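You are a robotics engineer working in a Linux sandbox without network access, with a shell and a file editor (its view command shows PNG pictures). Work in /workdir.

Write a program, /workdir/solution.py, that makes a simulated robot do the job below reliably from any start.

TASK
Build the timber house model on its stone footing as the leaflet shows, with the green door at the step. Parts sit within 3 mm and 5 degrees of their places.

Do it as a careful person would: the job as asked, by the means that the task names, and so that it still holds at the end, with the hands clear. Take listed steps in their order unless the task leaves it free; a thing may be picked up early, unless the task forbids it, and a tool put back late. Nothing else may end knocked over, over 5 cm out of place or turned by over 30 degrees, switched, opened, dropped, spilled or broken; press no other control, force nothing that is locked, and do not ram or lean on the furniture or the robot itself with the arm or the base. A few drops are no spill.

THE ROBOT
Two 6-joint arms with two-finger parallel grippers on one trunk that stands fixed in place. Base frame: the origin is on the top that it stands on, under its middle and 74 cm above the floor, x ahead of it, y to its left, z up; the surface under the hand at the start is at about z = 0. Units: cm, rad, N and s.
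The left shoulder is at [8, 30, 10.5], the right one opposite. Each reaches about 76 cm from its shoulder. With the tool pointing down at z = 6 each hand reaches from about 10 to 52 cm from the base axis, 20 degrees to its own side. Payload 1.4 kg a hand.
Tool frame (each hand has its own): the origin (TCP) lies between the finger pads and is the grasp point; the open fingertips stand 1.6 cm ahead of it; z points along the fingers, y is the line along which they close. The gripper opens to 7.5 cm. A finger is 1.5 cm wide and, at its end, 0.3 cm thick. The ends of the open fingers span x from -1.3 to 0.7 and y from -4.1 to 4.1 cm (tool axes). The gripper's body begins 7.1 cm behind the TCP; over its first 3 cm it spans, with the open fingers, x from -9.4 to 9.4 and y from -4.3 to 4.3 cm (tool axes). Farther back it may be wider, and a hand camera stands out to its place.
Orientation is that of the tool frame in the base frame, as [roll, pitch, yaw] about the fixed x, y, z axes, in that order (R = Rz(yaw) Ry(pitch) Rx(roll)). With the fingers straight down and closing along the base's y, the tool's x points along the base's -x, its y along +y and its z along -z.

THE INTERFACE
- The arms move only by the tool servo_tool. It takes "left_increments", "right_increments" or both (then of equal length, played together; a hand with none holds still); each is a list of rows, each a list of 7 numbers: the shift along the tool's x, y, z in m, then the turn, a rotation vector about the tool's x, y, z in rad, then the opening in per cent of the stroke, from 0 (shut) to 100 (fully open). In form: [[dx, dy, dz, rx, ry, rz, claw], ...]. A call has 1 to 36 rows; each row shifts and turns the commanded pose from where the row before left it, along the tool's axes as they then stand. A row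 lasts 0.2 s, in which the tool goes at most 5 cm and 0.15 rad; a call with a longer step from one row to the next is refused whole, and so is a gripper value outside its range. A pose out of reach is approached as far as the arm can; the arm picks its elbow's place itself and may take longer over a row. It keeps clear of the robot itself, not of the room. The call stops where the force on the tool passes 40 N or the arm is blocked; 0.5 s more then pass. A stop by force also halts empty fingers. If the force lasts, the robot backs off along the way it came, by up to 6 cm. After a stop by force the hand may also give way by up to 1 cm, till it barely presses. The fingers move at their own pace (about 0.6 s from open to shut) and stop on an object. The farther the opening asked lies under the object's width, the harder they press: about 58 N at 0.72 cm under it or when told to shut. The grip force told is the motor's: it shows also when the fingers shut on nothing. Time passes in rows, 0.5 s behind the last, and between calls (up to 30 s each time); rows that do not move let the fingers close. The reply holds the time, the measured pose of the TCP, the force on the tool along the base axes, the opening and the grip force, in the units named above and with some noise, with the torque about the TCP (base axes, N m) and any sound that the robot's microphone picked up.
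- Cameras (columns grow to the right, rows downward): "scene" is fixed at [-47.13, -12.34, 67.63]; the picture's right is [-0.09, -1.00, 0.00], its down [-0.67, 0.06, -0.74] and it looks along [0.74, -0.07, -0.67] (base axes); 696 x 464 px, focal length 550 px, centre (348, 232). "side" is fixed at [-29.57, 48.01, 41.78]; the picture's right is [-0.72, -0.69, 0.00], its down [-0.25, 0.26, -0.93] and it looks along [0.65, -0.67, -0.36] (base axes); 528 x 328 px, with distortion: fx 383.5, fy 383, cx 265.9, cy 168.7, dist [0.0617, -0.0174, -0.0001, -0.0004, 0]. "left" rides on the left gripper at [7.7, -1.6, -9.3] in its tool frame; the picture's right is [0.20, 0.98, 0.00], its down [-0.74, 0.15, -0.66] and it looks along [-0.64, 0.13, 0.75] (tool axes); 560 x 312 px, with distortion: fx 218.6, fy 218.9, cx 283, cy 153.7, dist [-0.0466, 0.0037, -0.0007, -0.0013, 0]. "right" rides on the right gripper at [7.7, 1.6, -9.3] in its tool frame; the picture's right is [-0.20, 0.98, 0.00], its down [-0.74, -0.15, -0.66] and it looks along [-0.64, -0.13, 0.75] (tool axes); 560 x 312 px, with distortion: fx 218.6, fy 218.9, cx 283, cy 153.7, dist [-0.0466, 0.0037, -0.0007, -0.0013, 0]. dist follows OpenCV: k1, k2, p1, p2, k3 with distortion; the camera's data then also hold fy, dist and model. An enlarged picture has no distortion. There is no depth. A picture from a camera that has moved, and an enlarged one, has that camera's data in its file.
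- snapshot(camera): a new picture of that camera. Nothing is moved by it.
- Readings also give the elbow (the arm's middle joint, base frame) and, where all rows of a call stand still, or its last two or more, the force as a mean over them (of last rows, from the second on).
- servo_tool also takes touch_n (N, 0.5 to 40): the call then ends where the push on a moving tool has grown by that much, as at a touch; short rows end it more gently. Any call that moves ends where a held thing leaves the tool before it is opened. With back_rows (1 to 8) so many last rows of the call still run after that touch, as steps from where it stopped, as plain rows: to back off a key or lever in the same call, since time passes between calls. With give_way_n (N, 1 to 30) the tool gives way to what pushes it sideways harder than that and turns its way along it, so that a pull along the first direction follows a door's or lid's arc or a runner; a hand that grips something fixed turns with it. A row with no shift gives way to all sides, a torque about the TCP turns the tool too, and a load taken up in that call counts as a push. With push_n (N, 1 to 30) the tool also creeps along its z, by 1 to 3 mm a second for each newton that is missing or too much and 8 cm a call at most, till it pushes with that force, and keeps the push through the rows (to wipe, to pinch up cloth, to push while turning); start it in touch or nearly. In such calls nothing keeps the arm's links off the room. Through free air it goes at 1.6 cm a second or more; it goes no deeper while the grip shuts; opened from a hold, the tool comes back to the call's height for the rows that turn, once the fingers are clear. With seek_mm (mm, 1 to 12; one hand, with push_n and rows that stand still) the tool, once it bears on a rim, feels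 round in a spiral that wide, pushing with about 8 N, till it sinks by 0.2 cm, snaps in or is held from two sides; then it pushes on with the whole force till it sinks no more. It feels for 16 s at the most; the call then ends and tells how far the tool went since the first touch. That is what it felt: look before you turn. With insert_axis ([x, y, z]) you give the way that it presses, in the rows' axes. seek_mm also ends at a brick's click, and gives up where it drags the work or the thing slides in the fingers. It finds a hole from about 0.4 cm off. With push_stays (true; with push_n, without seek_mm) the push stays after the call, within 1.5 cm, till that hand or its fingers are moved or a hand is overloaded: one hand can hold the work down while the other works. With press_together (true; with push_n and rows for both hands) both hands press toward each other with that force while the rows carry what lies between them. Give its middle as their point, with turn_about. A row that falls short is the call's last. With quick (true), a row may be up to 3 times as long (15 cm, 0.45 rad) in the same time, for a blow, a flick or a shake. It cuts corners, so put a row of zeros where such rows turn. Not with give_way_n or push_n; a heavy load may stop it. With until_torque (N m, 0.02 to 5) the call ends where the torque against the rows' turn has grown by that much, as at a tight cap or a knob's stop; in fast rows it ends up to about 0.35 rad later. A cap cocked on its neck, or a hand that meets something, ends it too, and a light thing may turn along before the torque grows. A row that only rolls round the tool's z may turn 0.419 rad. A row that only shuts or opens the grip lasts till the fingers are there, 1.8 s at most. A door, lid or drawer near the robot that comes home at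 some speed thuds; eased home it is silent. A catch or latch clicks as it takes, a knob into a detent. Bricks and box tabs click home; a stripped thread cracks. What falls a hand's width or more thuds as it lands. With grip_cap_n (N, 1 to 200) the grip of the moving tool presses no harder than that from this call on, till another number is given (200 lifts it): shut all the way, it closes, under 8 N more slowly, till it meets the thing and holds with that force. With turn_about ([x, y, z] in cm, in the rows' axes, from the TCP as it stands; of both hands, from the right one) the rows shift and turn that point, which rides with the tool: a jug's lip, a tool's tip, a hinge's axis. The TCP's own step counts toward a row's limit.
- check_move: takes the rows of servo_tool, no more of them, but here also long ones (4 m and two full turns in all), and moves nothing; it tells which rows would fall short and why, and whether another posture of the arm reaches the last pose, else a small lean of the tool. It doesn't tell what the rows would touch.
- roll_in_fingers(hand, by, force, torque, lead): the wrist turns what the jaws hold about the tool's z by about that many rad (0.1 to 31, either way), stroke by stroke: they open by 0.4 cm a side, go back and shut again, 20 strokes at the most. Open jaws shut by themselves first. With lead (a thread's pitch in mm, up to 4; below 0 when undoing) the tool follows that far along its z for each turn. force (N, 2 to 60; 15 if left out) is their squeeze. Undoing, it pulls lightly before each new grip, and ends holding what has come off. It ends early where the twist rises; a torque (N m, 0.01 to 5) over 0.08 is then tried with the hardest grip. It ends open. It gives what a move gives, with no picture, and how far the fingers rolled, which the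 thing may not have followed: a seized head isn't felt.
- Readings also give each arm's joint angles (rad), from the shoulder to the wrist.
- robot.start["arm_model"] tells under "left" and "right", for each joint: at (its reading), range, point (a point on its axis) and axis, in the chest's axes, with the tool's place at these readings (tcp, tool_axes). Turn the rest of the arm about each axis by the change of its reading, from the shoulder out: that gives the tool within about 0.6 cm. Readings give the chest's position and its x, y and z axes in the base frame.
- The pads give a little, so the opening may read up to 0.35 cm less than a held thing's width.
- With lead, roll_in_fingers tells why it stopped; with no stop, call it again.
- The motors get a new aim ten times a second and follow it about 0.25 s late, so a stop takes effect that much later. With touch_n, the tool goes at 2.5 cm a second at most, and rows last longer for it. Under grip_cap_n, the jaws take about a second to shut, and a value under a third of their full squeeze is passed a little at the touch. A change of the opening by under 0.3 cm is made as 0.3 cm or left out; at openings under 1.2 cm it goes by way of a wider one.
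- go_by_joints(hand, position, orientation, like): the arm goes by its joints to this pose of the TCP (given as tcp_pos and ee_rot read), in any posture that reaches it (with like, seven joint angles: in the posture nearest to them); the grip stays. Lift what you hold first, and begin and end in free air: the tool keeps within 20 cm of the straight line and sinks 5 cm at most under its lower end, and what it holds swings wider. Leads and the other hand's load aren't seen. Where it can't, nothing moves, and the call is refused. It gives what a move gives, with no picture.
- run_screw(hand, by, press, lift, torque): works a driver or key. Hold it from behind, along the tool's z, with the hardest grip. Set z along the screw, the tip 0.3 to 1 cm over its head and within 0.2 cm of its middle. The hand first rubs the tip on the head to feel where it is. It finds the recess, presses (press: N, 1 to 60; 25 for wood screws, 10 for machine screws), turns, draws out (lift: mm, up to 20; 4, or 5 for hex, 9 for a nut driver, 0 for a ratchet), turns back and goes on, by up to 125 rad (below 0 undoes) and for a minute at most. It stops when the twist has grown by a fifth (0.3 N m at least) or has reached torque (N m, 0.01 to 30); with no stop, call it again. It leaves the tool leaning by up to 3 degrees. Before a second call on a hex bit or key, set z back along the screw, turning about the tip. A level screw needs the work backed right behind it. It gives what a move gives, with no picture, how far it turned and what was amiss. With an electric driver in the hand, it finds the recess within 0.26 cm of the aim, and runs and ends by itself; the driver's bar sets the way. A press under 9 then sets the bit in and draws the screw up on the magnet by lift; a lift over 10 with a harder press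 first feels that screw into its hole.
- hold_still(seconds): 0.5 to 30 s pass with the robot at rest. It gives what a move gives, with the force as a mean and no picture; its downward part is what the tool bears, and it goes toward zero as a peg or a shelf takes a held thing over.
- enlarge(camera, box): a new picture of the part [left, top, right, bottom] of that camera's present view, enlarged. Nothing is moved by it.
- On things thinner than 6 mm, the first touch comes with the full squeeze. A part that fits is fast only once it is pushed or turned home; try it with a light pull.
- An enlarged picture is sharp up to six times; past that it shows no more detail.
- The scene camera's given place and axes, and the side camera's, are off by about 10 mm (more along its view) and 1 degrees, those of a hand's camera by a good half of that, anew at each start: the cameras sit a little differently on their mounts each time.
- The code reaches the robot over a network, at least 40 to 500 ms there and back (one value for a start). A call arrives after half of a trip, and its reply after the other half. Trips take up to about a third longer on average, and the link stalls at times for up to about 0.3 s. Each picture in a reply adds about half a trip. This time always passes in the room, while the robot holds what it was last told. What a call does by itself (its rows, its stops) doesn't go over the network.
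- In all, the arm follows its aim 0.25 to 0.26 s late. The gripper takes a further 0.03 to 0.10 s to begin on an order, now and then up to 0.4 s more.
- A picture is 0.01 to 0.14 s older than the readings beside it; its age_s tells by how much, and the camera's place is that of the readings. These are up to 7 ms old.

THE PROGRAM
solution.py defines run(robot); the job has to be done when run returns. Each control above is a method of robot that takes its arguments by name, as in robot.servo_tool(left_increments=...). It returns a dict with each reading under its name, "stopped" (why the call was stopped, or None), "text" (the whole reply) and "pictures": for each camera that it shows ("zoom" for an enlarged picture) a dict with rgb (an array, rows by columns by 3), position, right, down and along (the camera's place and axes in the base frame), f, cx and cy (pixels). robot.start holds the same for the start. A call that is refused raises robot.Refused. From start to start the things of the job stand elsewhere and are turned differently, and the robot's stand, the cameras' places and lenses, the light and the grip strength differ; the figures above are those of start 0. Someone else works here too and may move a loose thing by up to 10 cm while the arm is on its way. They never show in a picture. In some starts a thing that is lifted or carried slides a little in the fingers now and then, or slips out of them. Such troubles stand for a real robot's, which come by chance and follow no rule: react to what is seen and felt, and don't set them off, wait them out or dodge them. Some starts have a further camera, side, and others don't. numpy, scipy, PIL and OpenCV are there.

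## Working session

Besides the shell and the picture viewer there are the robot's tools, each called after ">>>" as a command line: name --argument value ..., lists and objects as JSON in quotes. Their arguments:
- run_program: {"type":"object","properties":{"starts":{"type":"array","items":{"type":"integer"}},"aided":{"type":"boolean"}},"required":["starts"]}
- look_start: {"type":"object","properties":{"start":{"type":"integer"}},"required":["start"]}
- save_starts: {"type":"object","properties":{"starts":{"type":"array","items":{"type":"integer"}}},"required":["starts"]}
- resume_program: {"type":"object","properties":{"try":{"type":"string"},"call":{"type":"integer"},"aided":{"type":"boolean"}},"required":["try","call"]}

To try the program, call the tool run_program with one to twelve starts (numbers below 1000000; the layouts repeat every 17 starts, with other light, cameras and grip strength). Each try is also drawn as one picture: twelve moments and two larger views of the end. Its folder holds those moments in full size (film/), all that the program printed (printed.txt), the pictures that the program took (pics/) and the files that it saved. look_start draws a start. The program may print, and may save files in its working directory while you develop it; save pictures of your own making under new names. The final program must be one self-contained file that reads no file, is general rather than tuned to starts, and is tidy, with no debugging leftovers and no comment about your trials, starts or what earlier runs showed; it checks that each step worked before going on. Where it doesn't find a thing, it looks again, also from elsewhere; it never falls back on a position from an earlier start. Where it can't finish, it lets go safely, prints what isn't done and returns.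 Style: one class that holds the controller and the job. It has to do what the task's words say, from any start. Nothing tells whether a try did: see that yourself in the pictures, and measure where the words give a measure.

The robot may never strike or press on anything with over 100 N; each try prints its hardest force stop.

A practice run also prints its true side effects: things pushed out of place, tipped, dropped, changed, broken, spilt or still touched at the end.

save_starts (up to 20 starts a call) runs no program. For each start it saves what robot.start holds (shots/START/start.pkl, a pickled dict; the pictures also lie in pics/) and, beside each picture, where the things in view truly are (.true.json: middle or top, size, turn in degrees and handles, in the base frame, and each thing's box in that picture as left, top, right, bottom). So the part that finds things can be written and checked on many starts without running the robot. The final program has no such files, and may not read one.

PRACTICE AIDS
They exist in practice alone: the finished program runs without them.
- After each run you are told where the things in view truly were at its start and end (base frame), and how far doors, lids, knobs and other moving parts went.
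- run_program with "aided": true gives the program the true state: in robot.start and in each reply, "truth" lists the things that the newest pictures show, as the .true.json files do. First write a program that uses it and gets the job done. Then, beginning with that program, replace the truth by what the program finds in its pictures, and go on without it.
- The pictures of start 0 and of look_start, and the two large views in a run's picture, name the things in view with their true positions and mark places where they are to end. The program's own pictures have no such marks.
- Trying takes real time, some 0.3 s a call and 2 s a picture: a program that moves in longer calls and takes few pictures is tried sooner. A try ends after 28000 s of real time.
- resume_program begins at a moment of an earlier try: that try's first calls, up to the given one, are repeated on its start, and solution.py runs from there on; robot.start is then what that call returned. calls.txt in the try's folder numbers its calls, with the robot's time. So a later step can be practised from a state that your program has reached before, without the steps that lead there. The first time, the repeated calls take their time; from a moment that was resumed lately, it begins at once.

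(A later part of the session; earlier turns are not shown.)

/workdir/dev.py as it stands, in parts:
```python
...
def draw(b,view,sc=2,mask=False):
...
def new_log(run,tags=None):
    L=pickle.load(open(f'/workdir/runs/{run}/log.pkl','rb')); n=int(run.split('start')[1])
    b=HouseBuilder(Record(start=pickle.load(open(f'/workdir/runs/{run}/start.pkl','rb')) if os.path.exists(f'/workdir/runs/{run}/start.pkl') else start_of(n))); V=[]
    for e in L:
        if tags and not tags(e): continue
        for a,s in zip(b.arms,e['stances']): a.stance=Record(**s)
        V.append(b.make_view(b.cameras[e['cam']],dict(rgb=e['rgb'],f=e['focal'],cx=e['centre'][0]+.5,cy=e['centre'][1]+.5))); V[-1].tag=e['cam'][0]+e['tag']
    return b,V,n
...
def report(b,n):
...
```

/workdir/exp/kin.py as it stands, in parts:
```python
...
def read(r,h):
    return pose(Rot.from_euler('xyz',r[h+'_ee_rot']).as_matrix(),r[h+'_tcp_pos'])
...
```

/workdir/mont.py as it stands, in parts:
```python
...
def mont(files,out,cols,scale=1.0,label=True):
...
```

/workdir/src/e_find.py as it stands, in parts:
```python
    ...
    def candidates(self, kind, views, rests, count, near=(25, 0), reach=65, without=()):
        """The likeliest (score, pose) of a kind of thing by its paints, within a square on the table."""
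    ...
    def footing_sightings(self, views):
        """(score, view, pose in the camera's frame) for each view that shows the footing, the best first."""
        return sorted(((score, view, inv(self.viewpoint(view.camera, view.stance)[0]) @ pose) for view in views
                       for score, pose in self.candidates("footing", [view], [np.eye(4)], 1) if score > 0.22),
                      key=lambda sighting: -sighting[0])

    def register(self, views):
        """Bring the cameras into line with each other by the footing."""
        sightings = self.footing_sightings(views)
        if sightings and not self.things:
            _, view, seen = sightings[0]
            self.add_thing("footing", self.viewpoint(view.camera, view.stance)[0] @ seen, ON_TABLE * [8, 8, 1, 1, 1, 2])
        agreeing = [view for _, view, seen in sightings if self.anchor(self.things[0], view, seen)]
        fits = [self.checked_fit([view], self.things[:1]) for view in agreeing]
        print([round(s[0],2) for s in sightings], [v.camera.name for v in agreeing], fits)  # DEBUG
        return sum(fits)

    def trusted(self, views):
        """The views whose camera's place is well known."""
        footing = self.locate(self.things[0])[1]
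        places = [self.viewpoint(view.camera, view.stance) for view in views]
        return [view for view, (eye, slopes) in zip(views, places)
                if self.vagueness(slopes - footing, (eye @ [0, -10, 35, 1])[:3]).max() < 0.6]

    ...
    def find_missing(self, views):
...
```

>>> run_program --starts '[34,35,37,42,48,49]'

```text
start 34: the program ran to its end; ended at 136 s after 44 calls; force stops 0; side effects: none; picture: runs/014_start34/film.png
truly, at the start (base frame, cm): stone footing middle [26.8, -14.1, 1.3], turned -40.0 degrees; corner post middle [10.8, -15.2, 4.9], turned -28.0 degrees; corner post middle [-7.4, -19.5, 1.0], turned -59.0 degrees; corner post middle [7.3, -8.6, 4.9], turned -19.0 degrees; corner post middle [-8.7, -7.5, 4.9], turned 81.0 degrees; window wall middle [10.4, 6.6, 3.9], turned 48.0 degrees; end wall middle [14.5, 3.0, 3.9], turned 48.0 degrees; end wall middle [6.3, 10.3, 3.9], turned 48.0 degrees; door wall middle [2.2, 13.9, 3.9], turned 48.0 degrees; wall plate middle [28.9, -37.5, 0.5], turned -29.0 degrees; wall plate middle [21.3, -38.1, 0.5], turned -46.0 degrees; gable middle [43.3, -21.4, 2.3], turned -50.0 degrees; gable middle [48.3, -27.3, 2.3], turned -39.0 degrees; ridge beam middle [40.3, -34.9, 2.6], turned -48.0 degrees; roof middle [67.1, -28.9, 3.2], turned -39.0 degrees; chimney middle [44.1, -47.4, 1.5], turned -79.0 degrees
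truly, at the end (base frame, cm): stone footing middle [26.8, -14.1, 1.3], turned -40.0 degrees; corner post middle [10.8, -15.2, 4.9], turned -28.0 degrees; corner post middle [-7.4, -19.5, 1.0], turned -59.0 degrees; corner post middle [7.3, -8.6, 4.9], turned -19.0 degrees; corner post middle [-8.7, -7.5, 4.9], turned 81.0 degrees; window wall middle [10.4, 6.6, 3.9], turned 48.0 degrees; end wall middle [14.5, 3.0, 3.9], turned 48.0 degrees; end wall middle [6.3, 10.3, 3.9], turned 48.0 degrees; door wall middle [2.2, 13.9, 3.9], turned 48.0 degrees; wall plate middle [28.9, -37.5, 0.5], turned -29.0 degrees; wall plate middle [21.3, -38.1, 0.5], turned -46.0 degrees; gable middle [43.3, -21.4, 2.3], turned -50.0 degrees; gable middle [48.3, -27.3, 2.3], turned -39.0 degrees; ridge beam middle [40.3, -34.9, 2.6], turned -48.0 degrees; roof middle [67.1, -28.9, 3.2], turned -39.0 degrees; chimney middle [44.1, -47.4, 1.5], turned -79.0 degrees
[np.float64(0.32), np.float64(0.32), np.float64(0.31), np.float64(0.31), np.float64(0.3)] ['left', 'left', 'right', 'right', 'scene'] [True, True, True, True, True]
[] [] []
[] [] []
cpu 15.860886475000001

start 35: the program ran to its end; ended at 126 s after 44 calls; force stops 0; side effects: none; picture: runs/014_start35/film.png
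truly, at the start (base frame, cm): stone footing middle [39.0, 16.9, 1.3], turned -84.0 degrees; corner post middle [19.9, 22.0, 4.9], turned -87.0 degrees; corner post middle [16.4, 36.2, 4.9], turned -14.0 degrees; corner post middle [23.6, 40.5, 4.9], turned -120.0 degrees; corner post middle [28.9, 56.3, 4.9], turned 4.0 degrees; window wall middle [35.9, 37.7, 3.9], turned -25.0 degrees; end wall middle [33.6, 32.7, 3.9], turned -25.0 degrees; end wall middle [38.2, 42.7, 3.9], turned -25.0 degrees; door wall middle [40.6, 47.7, 3.9], turned -25.0 degrees; wall plate middle [13.9, 3.0, 0.5], turned -104.0 degrees; wall plate middle [21.9, -12.1, 0.5], turned -90.0 degrees; gable middle [37.8, 0.1, 2.3], turned -90.0 degrees; gable middle [37.3, -6.6, 2.3], turned -115.0 degrees; ridge beam middle [29.5, -8.0, 2.6], turned -90.0 degrees; roof middle [44.4, -20.6, 3.2], turned -88.0 degrees; chimney middle [26.6, -24.2, 1.5], turned -78.0 degrees
truly, at the end (base frame, cm): stone footing middle [39.0, 16.9, 1.3], turned -84.0 degrees; corner post middle [19.9, 22.0, 4.9], turned -87.0 degrees; corner post middle [16.4, 36.2, 4.9], turned -14.0 degrees; corner post middle [23.6, 40.5, 4.9], turned -120.0 degrees; corner post middle [28.9, 56.3, 4.9], turned 4.0 degrees; window wall middle [35.9, 37.7, 3.9], turned -25.0 degrees; end wall middle [33.6, 32.7, 3.9], turned -25.0 degrees; end wall middle [38.2, 42.7, 3.9], turned -25.0 degrees; door wall middle [40.6, 47.7, 3.9], turned -25.0 degrees; wall plate middle [13.9, 3.0, 0.5], turned -104.0 degrees; wall plate middle [21.9, -12.1, 0.5], turned -90.0 degrees; gable middle [37.8, 0.1, 2.3], turned -90.0 degrees; gable middle [37.3, -6.6, 2.3], turned -115.0 degrees; ridge beam middle [29.5, -8.0, 2.6], turned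 -90.0 degrees; roof middle [44.4, -20.6, 3.2], turned -88.0 degrees; chimney middle [26.6, -24.2, 1.5], turned -78.0 degrees
[np.float64(0.33), np.float64(0.3), np.float64(0.27), np.float64(0.26)] ['left', 'left', 'side', 'right'] [True, True, True, True]
[] [] []
[] [] []
cpu 15.424263842

start 37: the program ran to its end; ended at 125 s after 45 calls; force stops 0; side effects: none; picture: runs/014_start37/film.png
truly, at the start (base frame, cm): stone footing middle [35.0, 16.6, 1.3], turned -105.0 degrees; corner post middle [21.8, 31.1, 4.9], turned -75.0 degrees; corner post middle [25.2, 37.7, 4.9], turned -28.0 degrees; corner post middle [19.0, 46.4, 4.9], turned -94.0 degrees; corner post middle [21.9, 50.6, 4.9], turned -1.0 degrees; window wall middle [34.6, 38.4, 3.9], turned -7.0 degrees; end wall middle [33.9, 32.9, 3.9], turned -7.0 degrees; end wall middle [35.2, 43.9, 3.9], turned -7.0 degrees; door wall middle [35.8, 49.3, 3.9], turned -7.0 degrees; wall plate middle [9.1, 5.7, 0.5], turned -85.0 degrees; wall plate middle [16.8, -3.2, 0.5], turned -92.0 degrees; gable middle [39.4, -2.2, 2.3], turned -83.0 degrees; gable middle [41.4, -8.7, 2.3], turned -99.0 degrees; ridge beam middle [28.6, -7.8, 2.6], turned -94.0 degrees; roof middle [41.6, -24.7, 3.2], turned -112.0 degrees; chimney middle [23.7, -13.4, 1.5], turned -56.0 degrees
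truly, at the end (base frame, cm): stone footing middle [35.0, 16.6, 1.3], turned -105.0 degrees; corner post middle [21.8, 31.1, 4.9], turned -75.0 degrees; corner post middle [25.2, 37.7, 4.9], turned -28.0 degrees; corner post middle [19.0, 46.4, 4.9], turned -94.0 degrees; corner post middle [21.9, 50.6, 4.9], turned -1.0 degrees; window wall middle [34.6, 38.4, 3.9], turned -7.0 degrees; end wall middle [33.9, 32.9, 3.9], turned -7.0 degrees; end wall middle [35.2, 43.9, 3.9], turned -7.0 degrees; door wall middle [35.8, 49.3, 3.9], turned -7.0 degrees; wall plate middle [9.1, 5.7, 0.5], turned -85.0 degrees; wall plate middle [16.8, -3.2, 0.5], turned -92.0 degrees; gable middle [39.4, -2.2, 2.3], turned -83.0 degrees; gable middle [41.4, -8.7, 2.3], turned -99.0 degrees; ridge beam middle [28.6, -7.8, 2.6], turned -94.0 degrees; roof middle [41.6, -24.7, 3.2], turned -112.0 degrees; chimney middle [23.7, -13.4, 1.5], turned -56.0 degrees
[np.float64(0.35), np.float64(0.32), np.float64(0.3), np.float64(0.24)] ['left', 'right', 'left', 'side'] [True, True, True, False]
[] [] []
[] [] []
cpu 16.827537672000002

start 42: the program ran to its end; ended at 124 s after 44 calls; force stops 0; side effects: none; picture: runs/014_start42/film.png
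truly, at the start (base frame, cm): stone footing middle [37.2, 15.1, 1.3], turned -85.0 degrees; corner post middle [34.5, 34.0, 4.9], turned -72.0 degrees; corner post middle [20.2, 27.1, 4.9], turned 6.0 degrees; corner post middle [20.3, 35.4, 4.9], turned -111.0 degrees; corner post middle [14.6, 39.4, 4.9], turned 16.0 degrees; window wall middle [44.0, 38.6, 3.9], turned 4.0 degrees; end wall middle [44.4, 33.2, 3.9], turned 4.0 degrees; end wall middle [43.6, 44.1, 3.9], turned 4.0 degrees; door wall middle [43.2, 49.6, 3.9], turned 4.0 degrees; wall plate middle [19.1, -0.8, 0.5], turned -81.0 degrees; wall plate middle [24.5, -6.6, 0.5], turned -95.0 degrees; gable middle [40.1, 0.6, 2.3], turned -96.0 degrees; gable middle [38.8, -8.1, 2.3], turned -56.0 degrees; ridge beam middle [29.6, -8.6, 2.6], turned -100.0 degrees; roof middle [41.6, -22.6, 3.2], turned -88.0 degrees; chimney middle [22.4, -22.0, 1.5], turned -110.0 degrees
truly, at the end (base frame, cm): stone footing middle [37.2, 15.1, 1.3], turned -85.0 degrees; corner post middle [34.5, 34.0, 4.9], turned -72.0 degrees; corner post middle [20.2, 27.1, 4.9], turned 6.0 degrees; corner post middle [20.3, 35.4, 4.9], turned -111.0 degrees; corner post middle [14.6, 39.4, 4.9], turned 16.0 degrees; window wall middle [44.0, 38.6, 3.9], turned 4.0 degrees; end wall middle [44.4, 33.2, 3.9], turned 4.0 degrees; end wall middle [43.6, 44.1, 3.9], turned 4.0 degrees; door wall middle [43.2, 49.6, 3.9], turned 4.0 degrees; wall plate middle [19.1, -0.8, 0.5], turned -81.0 degrees; wall plate middle [24.5, -6.6, 0.5], turned -95.0 degrees; gable middle [40.1, 0.6, 2.3], turned -96.0 degrees; gable middle [38.8, -8.1, 2.3], turned -56.0 degrees; ridge beam middle [29.6, -8.6, 2.6], turned -100.0 degrees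; roof middle [41.6, -22.6, 3.2], turned -88.0 degrees; chimney middle [22.4, -22.0, 1.5], turned -110.0 degrees
[np.float64(0.33), np.float64(0.32), np.float64(0.29)] ['left', 'scene', 'right'] [True, True, True]
[] [] []
[] [] []
cpu 15.465787536

start 48: the program ran to its end; ended at 129 s after 45 calls; force stops 0; side effects: none; picture: runs/014_start48/film.png
truly, at the start (base frame, cm): stone footing middle [30.2, -13.0, 1.3], turned -36.0 degrees; corner post middle [12.1, -19.0, 4.9], turned -56.0 degrees; corner post middle [2.4, -9.2, 4.9], turned 13.0 degrees; corner post middle [1.1, -17.6, 4.9], turned -6.0 degrees; corner post middle [-2.0, -12.1, 4.9], turned 65.0 degrees; window wall middle [11.9, 4.6, 3.9], turned 38.0 degrees; end wall middle [15.4, 0.3, 3.9], turned 38.0 degrees; end wall middle [8.5, 8.9, 3.9], turned 38.0 degrees; door wall middle [5.1, 13.2, 3.9], turned 38.0 degrees; wall plate middle [26.5, -46.3, 0.5], turned -10.0 degrees; wall plate middle [29.3, -34.2, 0.5], turned -34.0 degrees; gable middle [42.9, -22.4, 2.3], turned -58.0 degrees; gable middle [48.7, -28.7, 2.3], turned -48.0 degrees; ridge beam middle [42.9, -36.8, 2.6], turned -45.0 degrees; roof middle [66.8, -29.8, 3.2], turned -49.0 degrees; chimney middle [56.5, -46.3, 1.5], turned -81.0 degrees
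truly, at the end (base frame, cm): stone footing middle [30.2, -13.0, 1.3], turned -36.0 degrees; corner post middle [12.1, -19.0, 4.9], turned -56.0 degrees; corner post middle [2.4, -9.2, 4.9], turned 13.0 degrees; corner post middle [1.1, -17.6, 4.9], turned -6.0 degrees; corner post middle [-2.0, -12.1, 4.9], turned 65.0 degrees; window wall middle [11.9, 4.6, 3.9], turned 38.0 degrees; end wall middle [15.4, 0.3, 3.9], turned 38.0 degrees; end wall middle [8.5, 8.9, 3.9], turned 38.0 degrees; door wall middle [5.1, 13.2, 3.9], turned 38.0 degrees; wall plate middle [26.5, -46.3, 0.5], turned -10.0 degrees; wall plate middle [29.3, -34.2, 0.5], turned -34.0 degrees; gable middle [42.9, -22.4, 2.3], turned -58.0 degrees; gable middle [48.7, -28.7, 2.3], turned -48.0 degrees; ridge beam middle [42.9, -36.8, 2.6], turned -45.0 degrees; roof middle [66.8, -29.8, 3.2], turned -49.0 degrees; chimney middle [56.5, -46.3, 1.5], turned -81.0 degrees
[np.float64(0.29), np.float64(0.28), np.float64(0.26), np.float64(0.26), np.float64(0.26)] ['right', 'right', 'left', 'left', 'scene'] [True, True, True, True, True]
[] [] []
[] [] []
cpu 16.932546369

start 49: the program ran to its end; ended at 119 s after 44 calls; force stops 0; side effects: none; picture: runs/014_start49/film.png
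truly, at the start (base frame, cm): stone footing middle [40.3, -2.6, 1.3], turned -90.0 degrees; corner post middle [21.6, 13.8, 4.9], turned -104.0 degrees; corner post middle [22.9, 18.8, 4.9], turned 31.0 degrees; corner post middle [13.1, 18.6, 4.9], turned -112.0 degrees; corner post middle [18.9, 32.2, 4.9], turned 7.0 degrees; window wall middle [40.9, 20.2, 3.9], turned -13.0 degrees; end wall middle [39.7, 14.9, 3.9], turned -13.0 degrees; end wall middle [42.2, 25.6, 3.9], turned -13.0 degrees; door wall middle [43.5, 30.9, 3.9], turned -13.0 degrees; wall plate middle [20.0, -18.7, 0.5], turned -97.0 degrees; wall plate middle [24.7, -28.0, 0.5], turned -90.0 degrees; gable middle [39.3, -21.8, 2.3], turned -81.0 degrees; gable middle [39.1, -28.2, 2.3], turned -94.0 degrees; ridge beam middle [30.0, -26.1, 2.6], turned -88.0 degrees; roof middle [45.1, -41.4, 3.2], turned -78.0 degrees; chimney middle [30.9, -38.2, 1.5], turned -111.0 degrees
truly, at the end (base frame, cm): stone footing middle [40.3, -2.6, 1.3], turned -90.0 degrees; corner post middle [21.6, 13.8, 4.9], turned -104.0 degrees; corner post middle [22.9, 18.8, 4.9], turned 31.0 degrees; corner post middle [13.1, 18.6, 4.9], turned -112.0 degrees; corner post middle [18.9, 32.2, 4.9], turned 7.0 degrees; window wall middle [40.9, 20.2, 3.9], turned -13.0 degrees; end wall middle [39.7, 14.9, 3.9], turned -13.0 degrees; end wall middle [42.2, 25.6, 3.9], turned -13.0 degrees; door wall middle [43.5, 30.9, 3.9], turned -13.0 degrees; wall plate middle [20.0, -18.7, 0.5], turned -97.0 degrees; wall plate middle [24.7, -28.0, 0.5], turned -90.0 degrees; gable middle [39.3, -21.8, 2.3], turned -81.0 degrees; gable middle [39.1, -28.2, 2.3], turned -94.0 degrees; ridge beam middle [30.0, -26.1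, 2.6], turned -88.0 degrees; roof middle [45.1, -41.4, 3.2], turned -78.0 degrees; chimney middle [30.9, -38.2, 1.5], turned -111.0 degrees
[np.float64(0.36), np.float64(0.32), np.float64(0.32), np.float64(0.32), np.float64(0.29)] ['left', 'side', 'right', 'left', 'right'] [True, True, True, True, True]
[] [] []
[] [] []
cpu 16.029828362
```

```bash
cd /workdir && python - <<'EOF'
s=open('/workdir/src/e_find.py').read()
s=s.replace('''self.candidates("footing", [view], [np.eye(4)], 1) if score > 0.22),''','''self.candidates("footing", [view], [np.eye(4)], 1, without=self.things)
                       if score > 0.22),''')
s=s.replace("[round(s[0],2) for","[round(float(s[0]),2) for")
open('/workdir/src/e_find.py','w').write(s)
EOF
cat > /tmp/t3.py <<'EOF'
from dev import *
for run in sys.argv[1:]:
    b,V,n=new_log(run); k=len(b.cameras)+4
    t=time.time(); b.register(V[:k]); b.register(V[k:k+2]); b.register(V[k+2:k+4])
    T=b.trusted(V); print(len(V),len(T)); b.find_missing(T); report(b,n); print(time.time()-t)
    mont([draw(b,v,1,True) for v in V],f'v/s{n}.png',4,.75)
EOF
./py /tmp/t3.py 014_start35 > /tmp/o1 & ./py /tmp/t3.py 014_start34 > /tmp/o2; wait; cat /tmp/o1 /tmp/o2
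```

```text
[0.33, 0.3, 0.27, 0.26] ['left', 'left', 'side', 'right'] [True, True, True, True]
[0.36, 0.33] ['left', 'left'] [True, True]
[0.32, 0.27] ['right', 'right'] [True, True]
20 19
leaflet [(0.12, [60.6, 16.4]), (0.11, [56.2, 29.7]), (0.11, [69.5, 31.2])]
    leaflet [60.6 16.4] 350.5 0.59
    full rack [36.  41.3] 215.0 0.71
    door wall [ 0.  -8.2] 109.8 0.21
    end wall [ 0.  -8.2] 64.1 0.81
    window wall [ 0.  -8.2] 102.3 0.21
    door wall [ 0.  -2.8] 98.4 0.56
    end wall [ 0.  -2.8] 61.3 0.37
    window wall [ 0.  -2.8] 96.9 0.74
    door wall [0.  2.8] 77.8 0.20
    end wall [0.  2.8] 41.9 0.77
    door wall [0.  8.2] 82.2 0.72
gable [(0.49, [37.2, 1.0]), (0.42, [36.8, -5.8]), (0.23, [14.8, 37.8])]
    gable [37.2  1. ] 131.6 0.73
gable [(0.43, [36.4, -5.4]), (0.22, [14.8, 38.2]), (0.22, [86.4, 12.6])]
    gable [36.4 -5.4] 95.5 0.76
roof [(0.26, [44.9, -20.3]), (0.14, [-36.1, 32.8]), (0.13, [83.8, 10.2])]
    roof [ 44.9 -20.3] 106.8 0.94
ridge beam [(0.55, [29.2, -7.3]), (0.55, [21.4, -11.4]), (0.52, [13.1, 3.2])]
    ridge beam [29.2 -7.3] 115.1 0.87
plate [(0.68, [21.4, -11.2]), (0.54, [13.3, 3.3]), (0.31, [-5.0, -52.2])]
    plate [ 21.4 -11.2] 116.0 0.78
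plate [(0.54, [13.3, 3.3]), (0.31, [-5.0, -52.2]), (0.27, [20.2, -50.9])]
    plate [13.3  3.3] 129.3 0.76
post [(0.42, [19.2, 22.6]), (0.33, [15.6, 36.6]), (0.31, [22.8, 41.0])]
    post [19.2 22.6] 120.0 0.82
post [(0.33, [15.6, 36.6]), (0.31, [22.8, 41.0]), (0.29, [28.0, 57.0])]
    post [15.6 36.6] 46.7 0.75
post [(0.31, [22.8, 41.0]), (0.29, [28.0, 57.0]), (0.21, [70.0, -49.8])]
    post [22.8 41. ] 46.0 0.65
post [(0.29, [28.0, 57.0]), (0.21, [70.0, -49.8]), (0.2, [89.6, 15.0])]
    post [28. 57.] 48.5 0.88
chimney [(0.2, [-40.0, -53.4]), (0.17, [26.4, -23.4]), (0.14, [66.4, 38.2])]
    chimney [-40.  -53.4] 1.4 0.34
    chimney [ 26.4 -23.4] 48.6 0.83
35 footin 0.0/0|leaflet@[61. 15.]|rack 0.1/0|end wa 0.1/0|window 0.1/-0|end wa 0.1/-0|door w 0.0/-0|gable 0.2/-2|gable 0.1/1|roof 0.2/0|ridge  0.1/0|plate 0.1/-0|plate 0.1/0|post 0.1/-2|post 0.3/5|post 0.3/33 BAD|post 0.2/-4|chimne 0.1/-2  [] gauge [ 0.63 -0.63 -0.  ]
41.781635761260986
[0.32, 0.32, 0.31, 0.31, 0.3] ['left', 'left', 'right', 'right', 'scene'] [True, True, True, True, True]
[0.27] ['left'] [True]
[0.31, 0.25] ['right', 'right'] [True, True]
20 19
leaflet [(0.13, [47.3, -1.4]), (0.12, [-17.8, 3.1]), (0.11, [-20.8, -10.2])]
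    leaflet [47.3 -1.4] 340.1 0.93
    full rack [7.5 7.8] 359.1 0.65
    door wall [ 0.  -8.2] 178.4 0.37
    end wall [ 0.  -8.2] 105.6 0.81
    window wall [ 0.  -8.2] 161.3 0.49
    door wall [ 0.  -2.8] 140.1 0.64
    end wall [ 0.  -2.8] 88.3 0.47
    window wall [ 0.  -2.8] 131.6 0.83
    door wall [0.  2.8] 80.5 0.33
    end wall [0.  2.8] 43.5 0.87
    door wall [0.  8.2] 64.6 0.84
gable [(0.42, [40.8, -23.0]), (0.38, [45.6, -29.4]), (0.16, [-7.6, -18.6])]
    gable [ 40.8 -23. ] 99.4 0.73
gable [(0.38, [45.6, -29.0]), (0.16, [-7.6, -18.2]), (0.15, [5.6, 3.0])]
    gable [ 45.6 -29. ] 45.2 0.87
roof [(0.32, [64.3, -31.3]), (0.15, [4.7, -26.1]), (0.12, [0.8, 2.4])]
    roof [ 64.3 -31.3] 113.9 0.94
ridge beam [(0.59, [37.4, -36.6]), (0.49, [18.6, -39.4]), (0.45, [26.4, -39.4])]
    ridge beam [ 37.4 -36.6] 83.7 0.86
plate [(0.56, [18.0, -39.0]), (0.53, [26.1, -39.0]), (0.33, [-7.6, 36.5])]
    plate [ 18. -39.] 55.5 0.86
plate [(0.56, [25.7, -38.5]), (0.33, [-7.6, 36.5]), (0.31, [5.7, 3.7])]
    plate [ 25.7 -38.5] 49.7 0.84
post [(0.44, [8.4, -15.4]), (0.43, [-10.4, -7.0]), (0.41, [5.6, -8.6])]
    post [  8.4 -15.4] 88.8 0.79
post [(0.43, [-10.4, -7.0]), (0.43, [5.6, -8.6]), (0.26, [4.4, 4.6])]
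    post [-10.4  -7. ] 82.2 0.75
post [(0.42, [5.6, -9.0]), (0.26, [4.4, 4.6]), (0.25, [69.2, 29.8])]
    post [ 5.6 -9. ] 94.6 0.68
post [(0.26, [4.4, 4.6]), (0.25, [69.2, 29.8]), (0.25, [-6.8, -17.8])]
    post [4.4 4.6] 44.8 0.35
    post [69.2 29.8] 23.1 0.64
chimney [(0.19, [40.8, -49.8]), (0.13, [-33.6, 42.6]), (0.12, [-35.2, 55.8])]
    chimney [ 40.8 -49.8] 23.1 0.76
34 footin 0.0/0|leaflet@[49.  1.]|rack 0.6/0|end wa 0.2/0|window 0.2/0|end wa 0.2/0|door w 0.2/0|gable 0.1/-1|gable 0.2/1|roof 0.1/-0|ridge  0.1/0|plate 0.2/0|plate 0.3/2|post 0.2/-3|post 0.2/2|post 0.1/8|post 74.6/21 BAD|chimne 0.4/24 BAD  [] gauge [ 1.67 -0.1   0.04]
42.302870988845825
```

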